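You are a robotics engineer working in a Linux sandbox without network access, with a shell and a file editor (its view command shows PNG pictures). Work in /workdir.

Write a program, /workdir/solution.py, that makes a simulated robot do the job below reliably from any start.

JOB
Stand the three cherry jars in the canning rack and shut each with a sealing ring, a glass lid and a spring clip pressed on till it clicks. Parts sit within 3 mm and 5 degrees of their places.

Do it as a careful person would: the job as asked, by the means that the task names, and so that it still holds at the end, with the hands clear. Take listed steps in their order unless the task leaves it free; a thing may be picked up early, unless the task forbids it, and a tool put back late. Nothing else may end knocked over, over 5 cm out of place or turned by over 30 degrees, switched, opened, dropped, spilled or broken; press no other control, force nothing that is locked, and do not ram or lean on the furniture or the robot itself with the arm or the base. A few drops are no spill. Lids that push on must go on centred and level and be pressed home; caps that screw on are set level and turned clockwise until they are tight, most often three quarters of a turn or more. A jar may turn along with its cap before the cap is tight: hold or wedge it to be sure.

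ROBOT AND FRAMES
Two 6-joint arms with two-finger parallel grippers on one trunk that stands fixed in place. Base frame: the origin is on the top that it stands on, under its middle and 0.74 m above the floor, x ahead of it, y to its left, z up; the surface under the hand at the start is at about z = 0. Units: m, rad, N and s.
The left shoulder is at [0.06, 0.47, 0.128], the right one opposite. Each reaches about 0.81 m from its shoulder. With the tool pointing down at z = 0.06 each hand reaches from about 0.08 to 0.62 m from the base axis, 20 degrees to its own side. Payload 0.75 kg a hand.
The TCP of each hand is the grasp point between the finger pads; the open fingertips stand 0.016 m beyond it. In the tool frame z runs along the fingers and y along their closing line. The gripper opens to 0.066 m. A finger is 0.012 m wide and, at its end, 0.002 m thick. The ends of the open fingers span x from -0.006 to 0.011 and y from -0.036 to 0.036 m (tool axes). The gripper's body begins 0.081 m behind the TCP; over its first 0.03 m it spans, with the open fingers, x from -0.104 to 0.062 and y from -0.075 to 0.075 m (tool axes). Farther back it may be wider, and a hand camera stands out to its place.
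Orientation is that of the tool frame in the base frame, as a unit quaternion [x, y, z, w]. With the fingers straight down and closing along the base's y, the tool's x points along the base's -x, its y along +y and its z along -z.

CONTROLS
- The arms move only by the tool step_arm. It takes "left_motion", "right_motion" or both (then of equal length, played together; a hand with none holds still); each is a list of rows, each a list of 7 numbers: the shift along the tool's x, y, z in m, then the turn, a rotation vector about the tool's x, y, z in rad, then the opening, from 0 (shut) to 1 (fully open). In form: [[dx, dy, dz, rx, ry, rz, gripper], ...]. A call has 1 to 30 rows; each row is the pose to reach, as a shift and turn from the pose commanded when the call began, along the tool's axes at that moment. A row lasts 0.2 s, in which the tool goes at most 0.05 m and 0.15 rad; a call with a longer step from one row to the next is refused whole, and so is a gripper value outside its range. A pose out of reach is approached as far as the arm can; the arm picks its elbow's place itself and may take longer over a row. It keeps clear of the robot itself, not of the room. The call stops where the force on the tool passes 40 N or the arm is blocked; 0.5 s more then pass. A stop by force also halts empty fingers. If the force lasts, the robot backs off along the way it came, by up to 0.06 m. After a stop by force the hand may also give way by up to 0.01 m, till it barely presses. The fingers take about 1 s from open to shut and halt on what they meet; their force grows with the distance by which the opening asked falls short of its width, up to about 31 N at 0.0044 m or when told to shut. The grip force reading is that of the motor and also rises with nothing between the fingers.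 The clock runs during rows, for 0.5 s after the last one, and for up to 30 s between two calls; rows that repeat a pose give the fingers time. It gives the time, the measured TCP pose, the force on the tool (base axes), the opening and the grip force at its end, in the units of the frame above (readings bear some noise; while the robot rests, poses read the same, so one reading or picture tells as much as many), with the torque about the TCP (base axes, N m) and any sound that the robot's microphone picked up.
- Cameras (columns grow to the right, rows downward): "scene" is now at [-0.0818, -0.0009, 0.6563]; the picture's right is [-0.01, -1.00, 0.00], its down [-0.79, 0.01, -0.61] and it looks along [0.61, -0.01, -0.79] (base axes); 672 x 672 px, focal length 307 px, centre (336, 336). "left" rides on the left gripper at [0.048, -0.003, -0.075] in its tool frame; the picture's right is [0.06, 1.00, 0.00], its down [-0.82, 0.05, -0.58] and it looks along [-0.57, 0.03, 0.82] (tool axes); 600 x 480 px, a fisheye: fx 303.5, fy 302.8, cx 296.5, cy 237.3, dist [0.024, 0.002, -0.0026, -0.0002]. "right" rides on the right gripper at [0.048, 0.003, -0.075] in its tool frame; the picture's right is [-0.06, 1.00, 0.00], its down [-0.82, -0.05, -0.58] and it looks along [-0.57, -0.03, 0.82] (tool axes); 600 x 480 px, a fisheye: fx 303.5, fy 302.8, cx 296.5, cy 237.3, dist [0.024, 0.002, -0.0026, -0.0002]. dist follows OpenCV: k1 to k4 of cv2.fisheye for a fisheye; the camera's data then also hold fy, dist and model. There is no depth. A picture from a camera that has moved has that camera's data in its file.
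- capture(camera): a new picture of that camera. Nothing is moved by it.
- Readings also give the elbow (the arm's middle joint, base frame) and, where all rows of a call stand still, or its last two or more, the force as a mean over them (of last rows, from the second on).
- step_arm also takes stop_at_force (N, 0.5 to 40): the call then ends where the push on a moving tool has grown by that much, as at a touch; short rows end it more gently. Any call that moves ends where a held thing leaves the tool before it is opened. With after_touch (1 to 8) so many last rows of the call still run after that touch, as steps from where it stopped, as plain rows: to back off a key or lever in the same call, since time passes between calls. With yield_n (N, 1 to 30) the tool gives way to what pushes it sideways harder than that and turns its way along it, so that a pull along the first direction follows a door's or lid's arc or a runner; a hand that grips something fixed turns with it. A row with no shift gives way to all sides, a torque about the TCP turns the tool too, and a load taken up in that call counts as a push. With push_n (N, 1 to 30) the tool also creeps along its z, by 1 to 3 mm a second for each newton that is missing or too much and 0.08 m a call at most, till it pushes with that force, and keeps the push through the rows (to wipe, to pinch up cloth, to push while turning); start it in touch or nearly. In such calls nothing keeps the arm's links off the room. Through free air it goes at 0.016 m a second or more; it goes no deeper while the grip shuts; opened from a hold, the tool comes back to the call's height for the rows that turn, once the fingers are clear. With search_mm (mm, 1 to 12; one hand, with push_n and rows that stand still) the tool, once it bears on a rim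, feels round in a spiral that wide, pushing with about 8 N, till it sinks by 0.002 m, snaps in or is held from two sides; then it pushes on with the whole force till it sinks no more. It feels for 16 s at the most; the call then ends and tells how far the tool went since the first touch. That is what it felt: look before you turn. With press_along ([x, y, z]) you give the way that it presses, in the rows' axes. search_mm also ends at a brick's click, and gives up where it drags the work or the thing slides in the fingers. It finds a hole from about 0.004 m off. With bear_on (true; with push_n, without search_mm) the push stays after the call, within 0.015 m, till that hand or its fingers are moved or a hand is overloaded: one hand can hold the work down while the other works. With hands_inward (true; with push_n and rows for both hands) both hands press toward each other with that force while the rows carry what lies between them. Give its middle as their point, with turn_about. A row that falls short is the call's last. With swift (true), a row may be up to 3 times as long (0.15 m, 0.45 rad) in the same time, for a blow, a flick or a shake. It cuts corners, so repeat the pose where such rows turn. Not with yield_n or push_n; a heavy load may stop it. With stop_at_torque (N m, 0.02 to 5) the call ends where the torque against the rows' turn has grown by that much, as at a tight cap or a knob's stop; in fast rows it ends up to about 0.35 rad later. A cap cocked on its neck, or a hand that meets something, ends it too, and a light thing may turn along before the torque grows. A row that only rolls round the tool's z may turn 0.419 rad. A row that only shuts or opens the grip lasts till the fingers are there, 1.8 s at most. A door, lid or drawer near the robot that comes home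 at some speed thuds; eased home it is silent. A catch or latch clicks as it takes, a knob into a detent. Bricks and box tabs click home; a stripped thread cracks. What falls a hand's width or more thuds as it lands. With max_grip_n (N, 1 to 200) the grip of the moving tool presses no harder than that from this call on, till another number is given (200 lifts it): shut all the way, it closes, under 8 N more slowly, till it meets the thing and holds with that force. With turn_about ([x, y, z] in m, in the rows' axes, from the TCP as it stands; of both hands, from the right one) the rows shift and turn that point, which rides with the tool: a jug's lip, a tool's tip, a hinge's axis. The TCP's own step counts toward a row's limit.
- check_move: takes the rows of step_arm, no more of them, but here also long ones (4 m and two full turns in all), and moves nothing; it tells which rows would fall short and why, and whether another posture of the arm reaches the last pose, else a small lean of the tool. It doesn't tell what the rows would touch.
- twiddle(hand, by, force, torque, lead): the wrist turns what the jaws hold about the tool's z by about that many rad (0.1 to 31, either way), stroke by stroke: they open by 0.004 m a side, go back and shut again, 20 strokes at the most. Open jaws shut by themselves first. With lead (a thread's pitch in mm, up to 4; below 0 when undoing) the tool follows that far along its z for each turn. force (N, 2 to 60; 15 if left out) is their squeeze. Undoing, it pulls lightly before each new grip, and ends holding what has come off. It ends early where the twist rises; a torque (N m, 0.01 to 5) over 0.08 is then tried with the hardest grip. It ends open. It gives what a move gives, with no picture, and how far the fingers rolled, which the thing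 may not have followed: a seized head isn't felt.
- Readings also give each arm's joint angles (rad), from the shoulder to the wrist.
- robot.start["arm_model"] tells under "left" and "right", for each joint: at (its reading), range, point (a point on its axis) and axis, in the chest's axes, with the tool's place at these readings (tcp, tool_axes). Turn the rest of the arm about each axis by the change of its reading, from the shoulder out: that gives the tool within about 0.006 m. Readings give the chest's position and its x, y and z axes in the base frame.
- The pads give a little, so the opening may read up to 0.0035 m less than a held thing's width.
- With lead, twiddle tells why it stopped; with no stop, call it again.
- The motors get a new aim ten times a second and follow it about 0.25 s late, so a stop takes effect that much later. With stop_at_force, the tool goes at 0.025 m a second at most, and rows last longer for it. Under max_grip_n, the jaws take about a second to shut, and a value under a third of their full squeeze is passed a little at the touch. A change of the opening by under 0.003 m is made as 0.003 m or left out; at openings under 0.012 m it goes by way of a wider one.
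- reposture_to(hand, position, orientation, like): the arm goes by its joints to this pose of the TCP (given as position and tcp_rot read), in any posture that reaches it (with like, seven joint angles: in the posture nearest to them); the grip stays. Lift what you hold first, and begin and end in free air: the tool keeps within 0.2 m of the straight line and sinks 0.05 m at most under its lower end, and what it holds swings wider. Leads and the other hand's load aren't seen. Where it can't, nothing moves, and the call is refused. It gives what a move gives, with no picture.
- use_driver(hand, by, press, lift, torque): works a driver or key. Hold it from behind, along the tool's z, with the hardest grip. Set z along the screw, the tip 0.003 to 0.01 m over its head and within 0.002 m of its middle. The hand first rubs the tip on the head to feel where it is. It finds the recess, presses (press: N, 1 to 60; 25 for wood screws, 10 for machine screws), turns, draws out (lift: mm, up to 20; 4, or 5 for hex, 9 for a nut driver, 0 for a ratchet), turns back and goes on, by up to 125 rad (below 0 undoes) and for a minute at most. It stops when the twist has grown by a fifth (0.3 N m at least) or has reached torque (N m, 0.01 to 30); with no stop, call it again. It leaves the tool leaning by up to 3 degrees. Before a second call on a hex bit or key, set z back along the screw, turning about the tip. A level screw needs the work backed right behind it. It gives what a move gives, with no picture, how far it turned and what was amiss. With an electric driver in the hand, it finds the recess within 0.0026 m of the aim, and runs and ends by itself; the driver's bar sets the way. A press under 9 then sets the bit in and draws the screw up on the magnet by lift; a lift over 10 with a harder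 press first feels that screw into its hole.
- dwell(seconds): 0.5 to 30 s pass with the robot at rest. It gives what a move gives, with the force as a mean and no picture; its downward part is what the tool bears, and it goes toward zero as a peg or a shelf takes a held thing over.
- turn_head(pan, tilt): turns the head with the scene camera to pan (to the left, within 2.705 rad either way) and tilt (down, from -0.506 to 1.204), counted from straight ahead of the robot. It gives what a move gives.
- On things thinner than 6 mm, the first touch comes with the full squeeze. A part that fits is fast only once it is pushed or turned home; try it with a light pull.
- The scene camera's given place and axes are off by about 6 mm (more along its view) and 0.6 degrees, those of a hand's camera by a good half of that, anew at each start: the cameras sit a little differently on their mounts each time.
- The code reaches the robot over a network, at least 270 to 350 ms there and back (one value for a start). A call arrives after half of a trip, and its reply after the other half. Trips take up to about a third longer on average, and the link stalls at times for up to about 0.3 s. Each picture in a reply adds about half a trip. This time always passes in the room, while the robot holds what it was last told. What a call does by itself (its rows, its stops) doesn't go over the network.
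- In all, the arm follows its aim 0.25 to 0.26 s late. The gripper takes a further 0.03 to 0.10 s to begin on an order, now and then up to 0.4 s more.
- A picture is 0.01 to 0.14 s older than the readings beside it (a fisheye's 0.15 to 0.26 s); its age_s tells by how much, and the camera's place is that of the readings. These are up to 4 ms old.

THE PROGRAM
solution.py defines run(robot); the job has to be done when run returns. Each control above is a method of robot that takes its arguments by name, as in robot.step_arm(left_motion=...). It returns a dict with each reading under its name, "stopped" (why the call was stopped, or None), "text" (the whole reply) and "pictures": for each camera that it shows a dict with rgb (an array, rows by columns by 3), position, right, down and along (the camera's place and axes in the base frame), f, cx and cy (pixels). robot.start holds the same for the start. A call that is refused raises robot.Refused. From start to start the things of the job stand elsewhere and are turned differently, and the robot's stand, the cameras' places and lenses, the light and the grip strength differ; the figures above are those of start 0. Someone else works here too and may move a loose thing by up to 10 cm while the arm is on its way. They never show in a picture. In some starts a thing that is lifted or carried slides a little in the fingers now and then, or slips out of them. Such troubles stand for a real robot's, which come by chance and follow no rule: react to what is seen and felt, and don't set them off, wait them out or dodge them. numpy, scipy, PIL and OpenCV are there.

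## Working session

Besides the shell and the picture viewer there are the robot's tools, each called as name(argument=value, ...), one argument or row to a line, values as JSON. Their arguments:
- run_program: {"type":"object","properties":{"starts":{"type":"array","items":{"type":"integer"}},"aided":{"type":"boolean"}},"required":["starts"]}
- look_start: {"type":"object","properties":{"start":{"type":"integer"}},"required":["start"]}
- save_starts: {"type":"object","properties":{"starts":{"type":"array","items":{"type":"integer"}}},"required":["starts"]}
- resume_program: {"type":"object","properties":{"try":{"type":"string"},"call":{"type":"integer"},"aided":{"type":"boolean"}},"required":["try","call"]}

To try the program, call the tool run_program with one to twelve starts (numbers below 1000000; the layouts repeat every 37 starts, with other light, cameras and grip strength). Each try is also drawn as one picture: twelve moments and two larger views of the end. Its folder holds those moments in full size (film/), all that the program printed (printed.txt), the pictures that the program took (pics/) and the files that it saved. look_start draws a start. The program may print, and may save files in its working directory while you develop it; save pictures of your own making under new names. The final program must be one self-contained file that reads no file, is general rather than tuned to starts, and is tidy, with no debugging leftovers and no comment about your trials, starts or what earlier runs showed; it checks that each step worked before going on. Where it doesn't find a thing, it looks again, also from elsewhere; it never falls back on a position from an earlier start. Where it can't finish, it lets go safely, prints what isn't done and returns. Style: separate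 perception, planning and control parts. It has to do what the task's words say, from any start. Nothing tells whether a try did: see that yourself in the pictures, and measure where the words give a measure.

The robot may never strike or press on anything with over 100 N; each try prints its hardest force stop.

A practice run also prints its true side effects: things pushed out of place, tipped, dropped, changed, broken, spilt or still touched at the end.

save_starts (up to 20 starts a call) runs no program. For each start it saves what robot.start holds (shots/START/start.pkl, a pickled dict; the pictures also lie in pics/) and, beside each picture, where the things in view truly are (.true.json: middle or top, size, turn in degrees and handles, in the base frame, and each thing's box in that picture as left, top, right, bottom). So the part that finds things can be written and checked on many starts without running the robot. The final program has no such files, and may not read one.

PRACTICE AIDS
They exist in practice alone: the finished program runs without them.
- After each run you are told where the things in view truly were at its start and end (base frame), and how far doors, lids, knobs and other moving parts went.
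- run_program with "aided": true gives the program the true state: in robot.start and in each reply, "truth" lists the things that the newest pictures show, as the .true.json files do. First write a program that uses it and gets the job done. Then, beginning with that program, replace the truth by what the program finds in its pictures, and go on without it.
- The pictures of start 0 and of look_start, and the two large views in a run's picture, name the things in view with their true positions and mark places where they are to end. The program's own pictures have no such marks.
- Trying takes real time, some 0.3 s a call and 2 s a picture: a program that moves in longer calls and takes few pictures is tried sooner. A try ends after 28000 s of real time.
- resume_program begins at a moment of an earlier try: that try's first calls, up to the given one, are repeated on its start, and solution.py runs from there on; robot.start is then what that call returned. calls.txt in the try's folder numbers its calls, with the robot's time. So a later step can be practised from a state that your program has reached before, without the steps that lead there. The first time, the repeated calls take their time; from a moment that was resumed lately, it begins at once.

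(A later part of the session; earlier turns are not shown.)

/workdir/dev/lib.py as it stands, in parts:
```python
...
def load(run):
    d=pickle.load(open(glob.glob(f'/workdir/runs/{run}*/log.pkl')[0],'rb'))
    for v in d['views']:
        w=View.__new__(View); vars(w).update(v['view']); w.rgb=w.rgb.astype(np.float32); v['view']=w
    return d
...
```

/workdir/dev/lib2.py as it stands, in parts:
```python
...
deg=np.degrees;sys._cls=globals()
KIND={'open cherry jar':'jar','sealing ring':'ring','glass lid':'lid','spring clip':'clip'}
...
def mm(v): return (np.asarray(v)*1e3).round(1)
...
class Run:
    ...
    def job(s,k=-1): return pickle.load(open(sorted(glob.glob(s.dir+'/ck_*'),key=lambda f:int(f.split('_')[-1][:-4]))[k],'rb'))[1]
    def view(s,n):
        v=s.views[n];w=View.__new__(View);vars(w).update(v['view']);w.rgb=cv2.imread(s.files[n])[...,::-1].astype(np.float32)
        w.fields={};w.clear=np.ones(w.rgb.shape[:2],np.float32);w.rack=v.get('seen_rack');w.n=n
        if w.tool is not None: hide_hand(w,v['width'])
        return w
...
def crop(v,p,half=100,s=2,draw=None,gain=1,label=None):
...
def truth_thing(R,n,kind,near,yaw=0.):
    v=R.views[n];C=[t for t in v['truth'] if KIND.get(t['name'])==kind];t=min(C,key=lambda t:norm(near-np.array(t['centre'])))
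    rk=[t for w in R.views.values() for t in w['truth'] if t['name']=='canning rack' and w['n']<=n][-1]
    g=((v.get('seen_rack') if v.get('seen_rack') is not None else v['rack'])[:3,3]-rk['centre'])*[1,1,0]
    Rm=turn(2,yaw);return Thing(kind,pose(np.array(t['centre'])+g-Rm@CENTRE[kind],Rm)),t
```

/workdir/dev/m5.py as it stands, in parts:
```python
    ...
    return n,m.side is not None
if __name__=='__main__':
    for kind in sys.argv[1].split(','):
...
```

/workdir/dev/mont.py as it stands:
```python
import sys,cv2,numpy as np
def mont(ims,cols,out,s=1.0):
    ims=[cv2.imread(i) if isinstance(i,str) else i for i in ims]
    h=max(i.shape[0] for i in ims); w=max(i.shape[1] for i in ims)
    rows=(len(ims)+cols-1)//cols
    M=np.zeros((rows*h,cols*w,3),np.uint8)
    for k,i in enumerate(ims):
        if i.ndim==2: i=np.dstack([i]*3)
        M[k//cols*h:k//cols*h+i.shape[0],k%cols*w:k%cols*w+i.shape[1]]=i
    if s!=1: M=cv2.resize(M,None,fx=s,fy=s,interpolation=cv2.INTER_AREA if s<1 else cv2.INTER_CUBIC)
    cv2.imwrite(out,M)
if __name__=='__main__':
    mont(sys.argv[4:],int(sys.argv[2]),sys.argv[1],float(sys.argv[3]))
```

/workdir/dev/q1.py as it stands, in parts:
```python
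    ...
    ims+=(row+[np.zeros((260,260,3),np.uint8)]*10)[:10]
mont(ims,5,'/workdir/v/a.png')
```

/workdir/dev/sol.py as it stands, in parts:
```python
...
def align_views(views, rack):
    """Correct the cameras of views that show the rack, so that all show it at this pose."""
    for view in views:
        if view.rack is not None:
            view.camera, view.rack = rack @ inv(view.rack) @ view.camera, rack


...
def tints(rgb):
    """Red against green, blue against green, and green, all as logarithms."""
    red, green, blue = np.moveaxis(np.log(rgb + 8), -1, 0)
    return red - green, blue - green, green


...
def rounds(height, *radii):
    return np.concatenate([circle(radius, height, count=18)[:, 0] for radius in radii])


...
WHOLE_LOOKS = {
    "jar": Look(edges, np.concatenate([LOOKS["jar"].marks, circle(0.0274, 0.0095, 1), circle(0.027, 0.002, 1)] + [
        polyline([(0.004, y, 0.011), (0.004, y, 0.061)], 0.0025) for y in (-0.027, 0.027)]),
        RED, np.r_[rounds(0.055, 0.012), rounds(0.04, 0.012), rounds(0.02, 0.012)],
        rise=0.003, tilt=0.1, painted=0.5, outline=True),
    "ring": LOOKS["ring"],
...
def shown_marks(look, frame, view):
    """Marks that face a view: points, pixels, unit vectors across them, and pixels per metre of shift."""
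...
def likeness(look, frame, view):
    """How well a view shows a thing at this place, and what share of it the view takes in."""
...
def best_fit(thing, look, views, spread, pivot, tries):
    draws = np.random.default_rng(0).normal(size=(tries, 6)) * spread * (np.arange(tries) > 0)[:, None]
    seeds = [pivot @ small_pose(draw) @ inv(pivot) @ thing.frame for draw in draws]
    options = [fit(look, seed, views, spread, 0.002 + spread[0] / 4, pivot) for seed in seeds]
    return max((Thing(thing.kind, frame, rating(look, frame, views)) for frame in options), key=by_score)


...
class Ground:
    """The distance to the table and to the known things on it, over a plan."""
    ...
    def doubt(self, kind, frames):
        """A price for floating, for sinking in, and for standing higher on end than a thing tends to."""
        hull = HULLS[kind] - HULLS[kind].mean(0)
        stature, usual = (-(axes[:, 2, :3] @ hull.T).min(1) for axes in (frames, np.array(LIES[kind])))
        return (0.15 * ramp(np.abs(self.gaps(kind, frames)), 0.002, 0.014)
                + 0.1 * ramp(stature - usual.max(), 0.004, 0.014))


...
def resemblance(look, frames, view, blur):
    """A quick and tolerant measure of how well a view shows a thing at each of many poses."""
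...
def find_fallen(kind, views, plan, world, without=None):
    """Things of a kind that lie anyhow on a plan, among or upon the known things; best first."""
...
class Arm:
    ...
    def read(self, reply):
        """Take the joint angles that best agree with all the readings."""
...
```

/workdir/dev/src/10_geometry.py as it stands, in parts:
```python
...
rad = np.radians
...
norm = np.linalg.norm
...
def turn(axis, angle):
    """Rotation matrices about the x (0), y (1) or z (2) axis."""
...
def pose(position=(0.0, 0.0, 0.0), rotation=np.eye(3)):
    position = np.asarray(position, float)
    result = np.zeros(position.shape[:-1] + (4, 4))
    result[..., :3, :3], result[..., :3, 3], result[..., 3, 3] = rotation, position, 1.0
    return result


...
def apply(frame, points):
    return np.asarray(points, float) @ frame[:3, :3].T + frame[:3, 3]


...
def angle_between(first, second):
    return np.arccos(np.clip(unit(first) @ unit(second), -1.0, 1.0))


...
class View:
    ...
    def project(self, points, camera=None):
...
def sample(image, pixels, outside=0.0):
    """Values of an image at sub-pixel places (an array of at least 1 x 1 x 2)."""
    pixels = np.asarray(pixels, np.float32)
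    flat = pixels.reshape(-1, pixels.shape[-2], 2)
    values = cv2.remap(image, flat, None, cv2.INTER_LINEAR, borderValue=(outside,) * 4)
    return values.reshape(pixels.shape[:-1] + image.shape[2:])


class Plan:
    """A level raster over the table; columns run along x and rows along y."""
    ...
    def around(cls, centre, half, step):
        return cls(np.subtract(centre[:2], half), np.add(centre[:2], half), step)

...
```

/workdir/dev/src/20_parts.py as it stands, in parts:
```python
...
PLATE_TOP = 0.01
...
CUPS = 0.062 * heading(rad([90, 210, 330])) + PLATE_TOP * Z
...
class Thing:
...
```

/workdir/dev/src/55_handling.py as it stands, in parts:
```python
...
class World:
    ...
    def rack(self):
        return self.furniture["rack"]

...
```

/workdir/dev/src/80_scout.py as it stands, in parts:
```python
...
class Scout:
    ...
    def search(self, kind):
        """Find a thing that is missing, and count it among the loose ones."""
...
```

```bash
cd /workdir/dev; export OMP_NUM_THREADS=1; cat > q3.py <<'E'
exec(open('/workdir/dev/lib2.py').read())
import re,os
rows=[]
for d in sorted(glob.glob('/workdir/runs/0[3-4]*')):
    if not os.path.exists(d+'/trace.txt') or not os.path.exists(d+'/log.pkl'): continue
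    try: L=pickle.load(open(d+'/log.pkl','rb'))
    except Exception as e: continue
    log={e[0]:e for e in L['log']};V=L['views']
    T=open(d+'/trace.txt').read().split('\n')
    for i,l in enumerate(T):
        if 'SEATED lid' in l:
            j=i
            while j>0 and ' lower ' not in T[j] and '=====' not in T[j]: j-=1
            if ' lower ' not in T[j]: continue
            k=j
            while 'move ' not in T[k]: k-=1
            side=T[k].split('move ')[1].split()[0]
            n=int(T[j].split()[0]);miss=[float(x) for x in T[j].split('[')[1].split(']')[0].split()]
            if not all(m in log for m in (n-1,n,n+1,n+2)): continue
            P=[np.array(log[m][3][side+'_position']) for m in (n-1,n,n+1,n+2)];F=[log[m][3][side+'_wrist_force'][2] for m in (n-1,n,n+1,n+2)]
            va=[v for v in V if v['n']<n][-1];vb=[v for v in V if v['n']>n][0]
            def ring(v):
                R=[np.array(t['centre']) for t in v['truth'] if t['name']=='sealing ring']
                return min(R,key=lambda c:norm((c-P[1])[:2])) if R else np.zeros(3)
            lid=[t for t in va['truth'] if t['name']=='glass lid' and t['centre'][2]>.11]
            jar=min([t for t in va['truth'] if t['name']=='open cherry jar'],key=lambda t:norm((t['centre']-P[1])[:2]))
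            rows.append((d[-14:],n,miss,F,mm(P[2]-P[1]),mm(P[3]-P[2]),mm(ring(vb)-ring(va)),'NOT' in l,lid and lid[0]['tilt'],T[k].split('lean')[1]))
print(len(rows))
for r in sorted(rows,key=lambda r:-r[3][1])[:32]: print(*r)
print('...');
for r in rows:
    if norm(r[6])>2.5 or r[4][2]>2 or r[5][2]>2: print(*r)
print(np.percentile([r[3][1]-r[3][0] for r in rows],[10,25,50,75,90]),np.percentile([r[2][2] for r in rows],[10,25,50,75,90]))
E
python3 q3.py
```

```text
202
ns/035_start60 404 [-0.1, 1.2, 1.7] [-1.7, 11.7, 2.7, -2.2] [0.2 0.  0.2] [-0.1 -0.5  0.1] [-1.  0.  0.] False 1  8/12
ns/038_start98 448 [0.5, 2.8, 1.0] [-1.3, 11.7, -2.8, -1.4] [ 0.  -0.2  1.2] [1.  1.1 0.4] [0. 1. 0.] False 1  2/12
ns/037_start82 480 [0.3, -0.2, 0.3] [-0.8, 11.6, 1.3, -0.7] [-0.1  0.   0.1] [ 0.1 -0.4  0. ] [0. 1. 0.] False 1  10/12
ns/032_start50 355 [-0.4, 1.0, 0.7] [-0.7, 11.4, 2.3, 1.6] [ 0.  -0.2  0. ] [ 0.2  0.6 -0.6] [0. 0. 0.] True 3  12/12
ns/035_start56 401 [0.3, -0.1, 1.4] [2.2, 11.2, 0.4, 0.2] [-0.2 -0.1  0.2] [ 0.2 -0.2  0.1] [ 0. -1.  0.] False 3  2/0
ns/038_start91 538 [0.0, 0.2, 1.8] [3.8, 11.1, 4.2, 1.2] [-0.2  0.   0.3] [-0.4  1.4  0. ] [1. 1. 0.] False 2  10/12
s/044_start106 582 [1.2, -0.1, 1.4] [3.2, 11.1, -0.6, 0.5] [-0.1 -0.1  0.1] [ 0.4 -0.3  0. ] [-1.  2.  0.] False 2  4/0
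s/044_start110 369 [-0.0, 0.0, 1.5] [3.4, 11.1, 1.1, -1.5] [-0.1  0.1  0.2] [0.5 0.3 0.2] [2. 0. 0.] False 1  23/22
ns/038_start93 363 [0.4, -0.0, 0.3] [-0.9, 11.0, 0.4, -2.0] [0.  0.1 0.2] [0.1 0.2 0. ] [1. 0. 0.] False 1  1/0
ns/037_start79 455 [1.2, -0.2, 2.2] [-0.1, 10.9, 1.7, 0.8] [0. 0. 0.] [0.2 0.3 0. ] [0. 0. 0.] False 9  12/0
s/044_start106 482 [1.1, 0.7, 1.6] [2.0, 10.9, 6.1, -1.4] [-0.2  0.2  0. ] [ 0.5 -0.3  0.2] [-1.  1.  0.] False 1  11/12
ns/032_start39 334 [-0.7, -0.5, 1.1] [3.5, 10.8, -1.6, -1.0] [0.  0.  0.1] [0.3 0.2 0.1] [ 0. -1.  0.] False 1  4/0
ns/032_start39 364 [-0.1, -0.8, 0.9] [3.1, 10.6, -0.7, 0.1] [-0.2  0.1  0.1] [ 2.3 -1.1  0.4] [-1.  0.  0.] False 4  10/12
ns/034_start38 330 [0.5, 1.7, 1.5] [2.7, 10.4, -1.4, -0.5] [-0.2 -0.5 -0.1] [0.8 1.1 0.8] [0. 0. 0.] False 1  31/31
ns/032_start50 300 [0.8, 1.5, 0.6] [3.1, 10.3, 2.2, 1.4] [0.1 0.4 0.3] [ 2.5 -0.6 -0.1] [-1.  2.  0.] False 1  22/22
ns/038_start88 585 [0.8, -0.0, 0.4] [-1.5, 10.3, 2.3, 3.1] [ 0.  -0.1  0.2] [ 1.9 -0.4  0.3] [ 0. -1.  0.] False 0  12/12
s/044_start109 588 [0.2, 1.7, 0.8] [2.8, 10.1, -3.0, -3.5] [-0.3 -0.6  1.1] [-0.2  0.2  0.8] [1. 1. 0.] False 4  19/22
uns/032_start5 802 [-1.7, 1.7, 1.5] [0.5, 10.0, 0.1, 2.6] [-0.6 -0.2  0. ] [-0.8  0.7  0. ] [ 1. -1.  1.] False 13  1/0
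s/044_start110 480 [0.2, 0.7, 1.0] [2.4, 10.0, 5.5, 1.4] [-5.4  3.8  7.3] [ 5.  -2.3  0.2] [-4.  9.  2.] True 0  11/12
ns/034_start44 451 [0.7, -0.4, 0.6] [-1.6, 9.8, -0.4, -0.6] [-0.1  0.   0.1] [-0.2 -0.1  0.3] [ 0. -1.  0.] False 1  0/0
ns/035_start60 362 [0.7, -0.2, 2.3] [-0.3, 9.8, 2.5, 0.8] [ 0.1 -0.1  0.1] [ 0.4 -0.2  0.3] [ 1. -1.  0.] False 2  21/22
s/044_start105 550 [2.0, -1.1, 1.1] [3.8, 9.8, -1.8, 1.0] [0.  0.5 0.2] [ 0.3 -0.1  0.1] [0. 0. 0.] False 3  3/0
ns/038_start92 511 [0.6, 0.3, 0.2] [3.4, 9.6, 1.0, 0.0] [-0.1  0.1  0. ] [0. 0. 0.] [0. 0. 0.] False 4  7/12
ns/037_start78 425 [0.1, 0.4, 0.9] [2.4, 9.4, -1.2, -0.2] [-0.2 -0.9  0.4] [0.  0.1 0.1] [ 0. -1.  0.] False 3  2/0
ns/037_start82 437 [1.2, 0.8, 1.3] [3.5, 9.4, 2.5, 1.2] [ 1.7  1.3 13. ] [-0.6  0.  -4.5] [1. 3. 1.] False 1  12/12
s/044_start101 425 [0.2, 1.5, 1.7] [3.4, 9.4, 3.3, 2.8] [-0.1  0.   0.2] [-1.5  0.9  8.7] [-7. 11.  5.] True 2  22/22
s/044_start110 438 [-0.5, -0.6, 0.1] [2.8, 9.4, -1.3, -1.7] [0.  0.2 0. ] [0.2 0.1 0.2] [ 0. -1.  0.] False 1  1/0
uns/031_start0 413 [0.9, 1.5, 1.1] [3.9, 9.3, 1.4, 1.5] [-0.2  0.2  0.1] [-1.2  0.6  0.2] [0. 0. 0.] False 1  11/12
ns/037_start84 582 [0.5, -0.1, 2.2] [3.6, 9.3, 0.8, 0.4] [ 0.   0.  -0.1] [-0.1 -0.1  0. ] [1. 0. 0.] False 5  0/0
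ns/044_start99 364 [1.3, 0.6, 0.3] [3.4, 9.2, 1.0, -1.1] [0.  0.1 0.1] [-2.1  2.3 -0.1] [ 0. -1.  0.] False 1  22/22
ns/032_start43 424 [0.9, 0.7, 1.1] [-2.1, 9.1, 0.2, -0.6] [ 0.2 -0.5  0.8] [0.2 0.1 0.1] [1. 0. 0.] True 2  0/0
ns/034_start39 396 [0.0, 0.8, 1.7] [3.9, 9.1, -0.4, 1.9] [0.  0.  0.1] [-1.2  0.7  0.1] [0. 0. 0.] True 4  11/12
...
ns/032_start40 359 [0.6, 1.6, 3.1] [8.4, 8.2, -3.4, -2.1] [0.  0.6 4.2] [0.1 0.4 0.2] [0. 0. 0.] False 16  27/12
ns/032_start50 388 [-0.6, 0.0, -0.6] [-1.9, 7.2, 1.6, 0.6] [0. 0. 0.] [-0.4  0.3  0. ] [  2.  -2. -24.] False 1  0/0
ns/034_start39 433 [0.3, 0.2, 1.0] [4.0, 8.2, 1.3, 0.7] [-0.2  0.2 -0.1] [0.5 0.1 0.1] [ -2.  -4. -27.] False 0  0/0
ns/035_start52 473 [-1.3, -1.4, 1.8] [3.1, 5.0, -2.5, -1.9] [-0.5  0.5 -1. ] [ 0.1 -0.1  0.3] [ -6.  -4. -29.] False 12  1/12
ns/035_start52 519 [-0.6, -0.7, 3.0] [9.1, 6.4, 0.1, 0.5] [-0.1  0.1  0.1] [-0.6  0.3 -1.1] [4. 0. 0.] False 9  0/0
ns/037_start80 394 [1.0, 0.6, 2.8] [9.5, 8.2, -0.5, -3.2] [-1.   0.3  1.7] [1.2 0.2 2.8] [1. 2. 1.] False 4  20/22
ns/037_start82 437 [1.2, 0.8, 1.3] [3.5, 9.4, 2.5, 1.2] [ 1.7  1.3 13. ] [-0.6  0.  -4.5] [1. 3. 1.] False 1  12/12
ns/038_start88 465 [1.0, 0.6, 1.0] [3.3, 5.6, 4.0, 0.1] [0.1 0.2 0. ] [ 8.5 -4.7  9.8] [6. 1. 2.] False 2  10/12
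s/044_start101 425 [0.2, 1.5, 1.7] [3.4, 9.4, 3.3, 2.8] [-0.1  0.   0.2] [-1.5  0.9  8.7] [-7. 11.  5.] True 2  22/22
s/044_start110 480 [0.2, 0.7, 1.0] [2.4, 10.0, 5.5, 1.4] [-5.4  3.8  7.3] [ 5.  -2.3  0.2] [-4.  9.  2.] True 0  11/12
[0.  2.3 4.3 6.8 9. ] [-0.2  0.1  0.7  1.4  2.8]
```

```bash
cd /workdir/dev; export OMP_NUM_THREADS=1; cat > q4.py <<'E'
exec(open('/workdir/dev/lib2.py').read())
import re,os
# every time a seated ring moved by more than 3 mm between two sightings while it was counted as seated
n_all=0
for d in sorted(glob.glob('/workdir/runs/0[3-4]*')):
    if not os.path.exists(d+'/trace.txt') or not os.path.exists(d+'/log.pkl'): continue
    try: L=pickle.load(open(d+'/log.pkl','rb'))
    except Exception as e: continue
    V=L['views'];T=[l for l in open(d+'/trace.txt').read().split('\n') if l[:4].strip().isdigit()];last={};n_all+=1
    for v in V:
        if v['rack'] is None: continue
        jars=[np.array(t['centre']) for t in v['truth'] if t['name']=='open cherry jar' and abs(t['centre'][2]-.052)<.004]
        rings=[np.array(t['centre']) for t in v['truth'] if t['name']=='sealing ring']
        for cup,s in enumerate(v['stacks']):
            if 'ring' not in s: last.pop(cup,None);continue
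            c=apply(v['rack'],CUPS[cup]);J=[j for j in jars if norm((j-c)[:2])<.025]
            if not J: continue
            Rg=[r-J[0] for r in rings if norm((r-J[0])[:2])<.035]
            if not Rg: continue
            r=min(Rg,key=lambda r:norm(r-.042*Z))
            if cup in last and norm(r-last[cup][1])>.0035:
                a,b=last[cup][0],v['n']
                print(d[-14:],'cup',cup,a,b,mm(last[cup][1]),mm(r),list(s),'|',[l[11:40].strip() for l in T if a<=int(l[:4])<=b and re.search('lower|press|PRESS|move|shut|!!',l)][:7])
            last[cup]=(v['n'],r)
print(n_all)
E
python3 q4.py | cut -c1-330
```

```text
ns/032_start50 cup 1 376 385 [ 4. -3. 42.] [ 2. -1. 66.] ['jar', 'ring'] | ['lower [-1.7  0.4 -2.9]', 'shut w 56.1']
ns/032_start50 cup 1 385 393 [ 2. -1. 66.] [ 4. -4. 42.] ['jar', 'ring'] | ['lower [-0.6  0.  -0.6]']
ns/034_start39 cup 1 420 428 [-3. -2. 42.] [-1. -3. 71.] ['jar', 'ring'] | ['lower [ 0.3  0.7 -0.5]', 'shut w 55.4']
ns/034_start39 cup 1 430 438 [-1. -2. 71.] [-3. -6. 44.] ['jar', 'ring'] | ['lower [0.3 0.2 1. ]']
ns/035_start52 cup 1 431 467 [-1. -4. 42.] [ 2.  4. 72.] ['jar', 'ring'] | ['lower [-0.1  1.   6.1]', 'lower [0.9 1.3 0. ]', 'move left g2 final cost 0.32', 'lower [ 0.7 -0.3  1.1]', 'shut w 55.9']
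ns/035_start52 cup 1 469 478 [ 2.  5. 73.] [-4.  1. 44.] ['jar', 'ring'] | ['lower [-1.3 -1.4  1.8]']
ns/035_start52 cup 1 514 524 [-4.  2. 43.] [ 0.  2. 43.] ['jar', 'ring'] | ['lower [-0.6 -0.7  3. ]']
ns/038_start88 cup 2 462 470 [-5. -1. 42.] [ 0.  0. 44.] ['jar', 'ring'] | ['lower [1.  0.6 1. ]']
ns/038_start96 cup 2 377 427 [-5. -1. 42.] [ 2. -4. 43.] ['jar', 'ring'] | ['!! step_arm None stopped in r', '!! step_arm None injected: th', 'move left g16 stage [260.  40', 'lower [-1.3  0.3  0.9]', 'shut w 54.9']
s/044_start101 cup 2 422 430 [-3. -3. 42.] [-11.   8.  47.] ['jar', 'ring'] | ['lower [0.2 1.5 1.7]']
s/044_start101 cup 2 447 457 [-11.   8.  47.] [-11.   8.  42.] ['jar', 'ring'] | ['lower [ 0.  -0.3 -1.2]', 'shut w 55.1']
s/044_start110 cup 1 477 485 [ 2. -4. 42.] [-3.  6. 44.] ['jar', 'ring'] | ['lower [0.2 0.7 1. ]']
s/044_start110 cup 1 502 512 [-3.  6. 44.] [ 2. -4. 42.] ['jar', 'ring'] | ['lower [ 0.1  0.2 -0.4]', 'shut w 26.5']
82
```

```bash
cd /workdir; for s in 100 101 109 99 102 103 105 106 107; do echo "== $s"; grep -E "injected|SEARCH|FOUND|inspect|to be found" runs/044_start$s/trace.txt | awk '/injected drop/{c++} c>=2' | head -7 | cut -c1-130; done
```

```text
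== 100
 491 1129s TROUBLE injected drop at [-14. -68.] ['bring', 'lodge']
 493 1133s SEARCH lid [369.  -22.5 109.3]
 502 1149s inspect lid r None 0.00 at [314. -13.  95.] tilt 0 err [-64.   10.5  57.4] T(tilt 90 z [ 7. 69.])
 520 1195s inspect lid r None 0.24 at [571.  44.   2.] tilt 20 err [167.   -1.  -93.7] T(tilt 0 z [ 86. 105.])
 529 1218s inspect lid r None 0.20 at [390. -25.  53.] tilt 4 err [12.2 -1.3 14.8] T(tilt 90 z [ 7. 69.])
 583 1342s inspect lid r 3 0.53 at [  50. -304.   11.] tilt 0 err [-1.4  1.2  0.6] T(tilt 0 z [ 0. 19.])
 583 1342s FOUND at [  50. -304.   11.] tilt 0 err [-1.4  1.2  0.6] T(tilt 0 z [ 0. 19.])
== 101
 587 1274s TROUBLE injected drop at [48. 38.] ['bring', 'lodge']
 589 1278s SEARCH lid [262.8  36.7 108.3]
 598 1295s inspect lid r None 0.00 at [240. -12.  95.] tilt 0 err [-23.4 -51.2  57.4] T(tilt 90 z [ 6. 70.])
 660 1440s inspect lid l None 0.23 at [244. -38.  25.] tilt 10 err [-19.9 -77.  -12.9] T(tilt 90 z [ 6. 70.])
 660 1440s TROUBLE no lid is to be found ['recover', 'search']
 667 1468s inspect lid r 2 0.42 at [118.  39.   6.] tilt 7 err [ 0.8  0.4 -3.7] T(tilt 0 z [ 0. 19.])
 705 1550s SEARCH lid None
== 109
 436 1014s TROUBLE injected drop at [-64.  20.] ['bring', 'lodge']
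 438 1018s SEARCH lid [255.6  15.  108.2]
 447 1034s inspect lid r None 0.00 at [294. -22.  95.] tilt 0 err [ 39.7 -36.6  57.4] T(tilt 90 z [ 0. 76.])
 465 1077s inspect lid r None 0.19 at [241.  27.  54.] tilt 21 err [-13.4  11.   15.6] T(tilt 90 z [ 0. 76.])
 518 1203s inspect lid l None 0.17 at [418. 221.  17.] tilt 6 err [163.8 204.7 -20.8] T(tilt 90 z [ 0. 76.])
 518 1203s TROUBLE no lid is to be found ['recover', 'search']
 525 1225s inspect lid r 2 0.66 at [ 376. -344.   20.] tilt 0 err [ 3.8 -0.3  2. ] T(tilt 0 z [ 8. 27.])
== 99
 662 1495s TROUBLE injected drop at [-45.  20.] ['bring', 'lodge']
 664 1499s SEARCH clip [304.9  62.9 139.7]
 673 1513s inspect clip l None 0.00 at [295.  14.  99.] tilt 0 err [ -8.9 -42.1  67.6] T(tilt 0 z [10. 51.])
 736 1672s inspect clip l None 0.29 at [181. 723.  30.] tilt 19 err [-212.1  261.6   19.3] T(tilt 101 z [-2. 25.])
 745 1694s inspect clip l None 0.28 at [373. 732.  24.] tilt 42 err [-20.  271.5  13.1] T(tilt 101 z [-2. 25.])
 754 1719s inspect clip l None 0.26 at [635. 679.  19.] tilt 21 err [241.9 217.9   8. ] T(tilt 101 z [-2. 25.])
 763 1744s inspect clip l None 0.21 at [206. 731.  15.] tilt 16 err [-186.8  269.8    3.8] T(tilt 101 z [-2. 25.])
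== 102
 582 1308s TROUBLE injected drop at [ 8. 11.] ['bring', 'lodge']
 584 1312s SEARCH clip [314.1 111.4 139.9]
 593 1325s inspect clip l None 0.00 at [294. 158.  98.] tilt 0 err [-21.1  47.2  67.4] T(tilt 0 z [10. 51.])
 656 1468s inspect clip l None 0.32 at [315. 111.  30.] tilt 1 err [-0.4 -0.2 -1.5] T(tilt 0 z [10. 51.])
 665 1494s inspect clip l None 0.31 at [600. 139.  -0.] tilt 18 err [284.7  27.5 -31.2] T(tilt 0 z [10. 51.])
 675 1518s inspect clip l None 0.28 at [581. -66.  15.] tilt 27 err [ 265.6 -177.1  -15.8] T(tilt 0 z [10. 51.])
 685 1548s inspect clip l None 0.27 at [555. -49.   6.] tilt 9 err [ 240.  -160.2  -25.4] T(tilt 0 z [10. 51.])
== 103
 725 1655s TROUBLE injected drop at [ -6. -61.] ['bring', 'lodge']
 727 1659s SEARCH clip [ 456.1 -123.4  140.5]
 736 1675s inspect clip r None 0.00 at [ 410. -156.   98.] tilt 0 err [-72.6 -65.9  67.1] T(tilt 180 z [10. 51.])
 755 1726s inspect clip r None 0.22 at [577. -92.  60.] tilt 1 err [95.5 -2.5 29.2] T(tilt 180 z [10. 51.])
 808 1844s inspect clip l 3 0.58 at [202. 188.   7.] tilt 1 err [-0.6 -0.   0. ] T(tilt 90 z [ 0. 14.])
 808 1844s FOUND at [202. 188.   7.] tilt 1 err [-0.6 -0.   0. ] T(tilt 90 z [ 0. 14.])
 814 1865s inspect clip l 2 0.56 at [202. 188.   8.] tilt 1 err [-0.7  0.2  0.5] T(tilt 90 z [ 0. 14.])
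== 105
 694 1541s TROUBLE injected drop at [ 6. -8.] ['bring', 'lodge']
 696 1545s SEARCH clip [389.9  -6.9 137.4]
 705 1560s inspect clip r None 0.00 at [437. -28.  98.] tilt 0 err [ 46.9 -21.2  67.4] T(tilt 0 z [10. 51.])
 768 1708s inspect clip l None 0.34 at [323. -56. 125.] tilt 14 err [-67.8 -50.   93.9] T(tilt 0 z [10. 51.])
 777 1735s inspect clip l None 0.32 at [572. 156.  50.] tilt 26 err [181.1 162.3  19. ] T(tilt 0 z [10. 51.])
 786 1762s inspect clip l 3 0.40 at [389.  -7.  30.] tilt 0 err [-0.8 -0.6 -0.7] T(tilt 0 z [10. 51.])
 786 1762s FOUND at [389.  -7.  30.] tilt 0 err [-0.8 -0.6 -0.7] T(tilt 0 z [10. 51.])
== 106
 641 1451s TROUBLE injected drop at [-50.  39.] ['bring', 'lodge']
 643 1455s SEARCH clip [265.2 -10.2 140.2]
 652 1470s inspect clip l None 0.00 at [288.  39.  99.] tilt 0 err [22.1 51.  67.6] T(tilt 0 z [10. 51.])
 671 1519s inspect clip l 3 0.40 at [266. -12.  30.] tilt 2 err [-0.1 -0.8 -1. ] T(tilt 0 z [10. 51.])
 671 1519s FOUND at [266. -12.  30.] tilt 2 err [-0.1 -0.8 -1. ] T(tilt 0 z [10. 51.])
 677 1540s inspect lid l 2 0.50 at [288.  39.  94.] tilt 0 err [-0.7 -1.4 -1.7] T(tilt 0 z [ 86. 105.])
 694 1576s inspect lid l 2 0.47 at [289.  39.  82.] tilt 10 err [-13.5 105.9 -14.1] T(tilt 0 z [ 86. 105.])
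== 107
 830 1883s TROUBLE injected drop at [ 8. -2.] ['bring', 'lodge']
 832 1887s SEARCH clip [248.6  48.5 140.4]
 895 2038s inspect clip l None 0.27 at [374. 738.  21.] tilt 41 err [ 74.9 708.  -78.4] T(tilt 0 z [ 78. 119.])
 904 2062s inspect clip l None 0.24 at [326. 450.  24.] tilt 10 err [ 27.1 419.5 -75.3] T(tilt 0 z [ 78. 119.])
 913 2091s inspect clip l None 0.23 at [271. -28.  36.] tilt 40 err [ 53.  -60.9  18.9] T(tilt 90 z [10. 24.])
 922 2122s inspect clip l 3 0.47 at [219.  34.  17.] tilt 2 err [ 0.7  0.3 -0.1] T(tilt 90 z [10. 24.])
 922 2122s FOUND at [219.  34.  17.] tilt 2 err [ 0.7  0.3 -0.1] T(tilt 90 z [10. 24.])
```

```bash
cd /workdir/dev; export OMP_NUM_THREADS=1; cat > g1.py <<'E'
exec(open('/workdir/dev/lib2.py').read())
CASES=[(100,'lid',502),(101,'lid',598),(109,'lid',447),(99,'clip',673),(102,'clip',593),(103,'clip',736),(105,'clip',705),(106,'clip',652),(107,'clip',832)]
def case(s,kind,n):
    R=Run('044_start%d'%s);N=[k for k in R.views if k>n][:3];V=[R.view(k) for k in N];v=R.views[N[0]]
    W=R.job().world;W.furniture['rack']=v['rack'];W.stacks=v['stacks'];W.loose=[Thing(*t) for t in v['loose']]
    T=[t for k in R.views if k>n for t in R.views[k]['truth'] if KIND.get(t['name'])==kind and norm(np.subtract(t['centre'],W.rack[:3,3])[:2])<.13 and t['centre'][2]<.07][0]
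    rt=[t for k in N for t in R.views[k]['truth'] if t['name']=='canning rack'][-1]
    align_views(V,W.rack)
    return R,V,W,T,np.array(T['centre'])+(W.rack[:3,3]-rt['centre'])*[1,1,0]
if __name__=='__main__':
    ims=[]
    for s,kind,n in CASES:
        R,V,W,T,c=case(s,kind,n);print(s,T)
        for v in V:
            d=norm(v.eye-c);h=303*.07/d;ims.append(crop(v,c,h,110/h,label='%d %d d%.0f s%.0f'%(s,v.n,d*1e3,deg(angle_between(v.eye-c,Z)))))
    mont(ims,6,'/workdir/v/a.png')
E
python3 g1.py | cut -c1-250
```

```text
100 {'name': 'glass lid', 'centre': [0.384, -0.024, 0.038], 'size': [0.056, 0.056, 0.019], 'yaw': -98.0, 'tilt': 90, 'foot_top_z': [0.007, 0.069]}
101 {'name': 'glass lid', 'centre': [0.269, 0.039, 0.038], 'size': [0.056, 0.056, 0.019], 'yaw': 158.0, 'tilt': 90, 'foot_top_z': [0.006, 0.07]}
109 {'name': 'glass lid', 'centre': [0.258, 0.016, 0.038], 'size': [0.056, 0.056, 0.019], 'yaw': -134.0, 'tilt': 90, 'foot_top_z': [0.0, 0.076]}
99 {'name': 'spring clip', 'centre': [0.305, 0.057, 0.031], 'size': [0.068, 0.014, 0.041], 'yaw': -177.0, 'tilt': 0, 'foot_top_z': [0.01, 0.051]}
102 {'name': 'spring clip', 'centre': [0.32, 0.111, 0.031], 'size': [0.068, 0.014, 0.041], 'yaw': 57.0, 'tilt': 0, 'foot_top_z': [0.01, 0.051]}
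103 {'name': 'spring clip', 'centre': [0.482, -0.09, 0.031], 'size': [0.068, 0.014, 0.041], 'yaw': 48.0, 'tilt': 180, 'foot_top_z': [0.01, 0.051]}
105 {'name': 'spring clip', 'centre': [0.393, -0.011, 0.031], 'size': [0.068, 0.014, 0.041], 'yaw': -104.0, 'tilt': 0, 'foot_top_z': [0.01, 0.051]}
106 {'name': 'spring clip', 'centre': [0.269, -0.016, 0.031], 'size': [0.068, 0.014, 0.041], 'yaw': -67.0, 'tilt': 0, 'foot_top_z': [0.01, 0.051]}
107 {'name': 'spring clip', 'centre': [0.22, 0.032, 0.017], 'size': [0.068, 0.014, 0.041], 'yaw': 137.0, 'tilt': 90, 'foot_top_z': [0.01, 0.024]}
```

View /workdir/v/a.png

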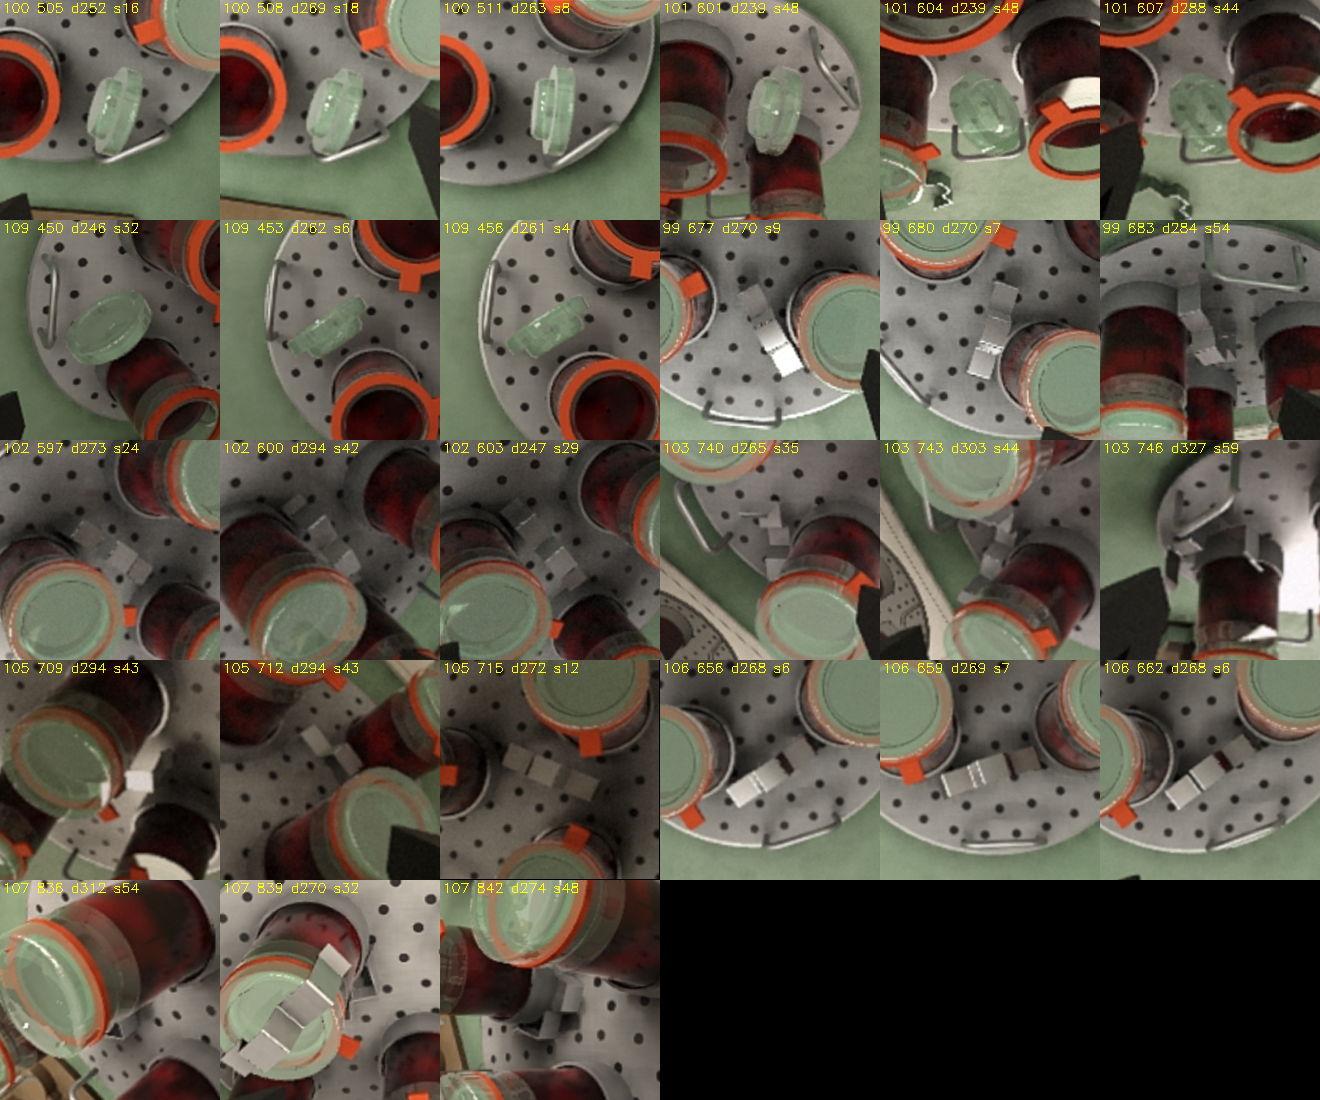

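```bash
cd /workdir/dev; export OMP_NUM_THREADS=1; cat > g2.py <<'E'
__name__='x';exec(open('/workdir/dev/g1.py').read())
def true_fit(kind,T,c,V):
    look=WHOLE_LOOKS[kind];B=turn(0,rad(T['tilt']));out=[]
    for y in rad(np.arange(0,360,10)):
        A=turn(2,y)@B;F=pose(c-A@CENTRE[kind],A);out.append(best_fit(Thing(kind,F),look,V,np.array([.001]*3+[.06]*3),pose(c),1))
    return max(out,key=by_score)
ims=[]
for s,kind,n in CASES:
    R,V,W,T,c=case(s,kind,n);th=true_fit(kind,T,c,V);look=WHOLE_LOOKS[kind];pickle.dump(th.frame,open('/tmp/true%d.pkl'%s,'wb'))
    plan=Plan.around(c,.14,.005);G=Ground(W,plan,None)
    print(s,kind,'true %.2f'%th.score,['%.2f/%.2f'%likeness(look,th.frame,v) for v in V],'doubt %.2f'%G.doubt(kind,th.frame[None])[0],'res',['%.2f'%np.mean([resemblance(look,th.frame[None],v,b) for v in V]) for b in (.004,.002,.0012)])
    F=find_fallen(kind,V,plan,W)[:4];print('    ',['%.2f d%.0f'%(f.score,1e3*norm(apply(f.frame,CENTRE[kind])-c)) for f in F])
    if kind=='lid':
        for v in V:
            r,b,g=tints(sample(v.rgb,v.project(apply(th.frame,rounds(.012,.005,.012,.02)))[None]));r0,b0,g0=tints(sample(v.rgb,v.project(apply(W.rack,rounds(PLATE_TOP,.01,.1,.108)))[None]))
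            print('      tints',*['%.2f'%np.median(x) for x in (r,b,g,r0,b0,g0)])
    for v in V:
        d=norm(v.eye-c);h=303*.05/d;ims.append(crop(v,c,h,110/h,draw=[(shown_marks(look,th.frame,v)[0],(255,0,255))]))
mont(ims,6,'/workdir/v/a.png')
E
time python3 g2.py | cut -c1-250
```

```text
100 lid true 0.25 ['0.29/1.00', '0.24/1.00', '0.24/1.00'] doubt 0.10 res ['0.49', '0.47', '0.45']
     ['0.20 d20', '0.16 d149', '0.14 d136', '0.12 d38']
      tints -0.10 -0.17 5.08 0.02 -0.07 4.77
      tints -0.11 -0.17 5.17 0.02 -0.07 4.91
      tints -0.08 -0.14 5.16 0.02 -0.06 4.77
101 lid true 0.21 ['0.22/1.00', '0.23/1.00', '0.20/1.00'] doubt 0.10 res ['0.58', '0.49', '0.44']
     ['0.15 d16', '0.13 d65', '0.13 d115', '0.08 d145']
      tints -0.09 -0.17 5.02 0.08 -0.09 4.35
      tints -0.11 -0.20 5.01 0.05 -0.07 3.67
      tints -0.11 -0.20 4.83 0.07 -0.09 4.49
109 lid true 0.15 ['0.27/1.00', '0.11/1.00', '0.06/1.00'] doubt 0.10 res ['0.45', '0.42', '0.40']
     ['0.19 d18', '0.12 d37', '0.11 d32', '0.10 d137']
      tints -0.11 -0.19 4.74 0.05 -0.08 4.41
      tints -0.11 -0.19 4.87 0.04 -0.08 4.47
      tints -0.11 -0.19 4.97 0.04 -0.08 4.55
99 clip true 0.33 ['0.34/1.00', '0.31/1.00', '0.34/1.00'] doubt 0.00 res ['0.17', '0.21', '0.19']
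     ['0.15 d16', '0.14 d26', '0.14 d38', '0.14 d62']
102 clip true 0.32 ['0.36/1.00', '0.28/1.00', '0.34/1.00'] doubt 0.00 res ['0.07', '0.16', '0.17']
     ['0.12 d90', '0.12 d94', '0.12 d97', '0.12 d95']
103 clip true 0.29 ['0.29/1.00', '0.24/1.00', '0.35/0.95'] doubt 0.00 res ['0.10', '0.15', '0.15']
     ['0.20 d129', '0.19 d109', '0.17 d143', '0.17 d140']
105 clip true 0.29 ['0.26/1.00', '0.31/1.00', '0.32/1.00'] doubt 0.00 res ['0.08', '0.19', '0.19']
     ['0.13 d109', '0.11 d10', '0.11 d93', '0.11 d103']
106 clip true 0.37 ['0.40/1.00', '0.35/1.00', '0.37/1.00'] doubt 0.00 res ['0.18', '0.24', '0.23']
     ['0.25 d33', '0.19 d22', '0.17 d46', '0.15 d61']
107 clip true 0.22 ['0.21/1.00', '0.20/1.00', '0.25/1.00'] doubt 0.00 res ['0.02', '0.08', '0.10']
     ['0.16 d136', '0.14 d139', '0.14 d33', '0.14 d151']
real	1m5.826s
user	1m2.053s
sys	0m4.625s
```

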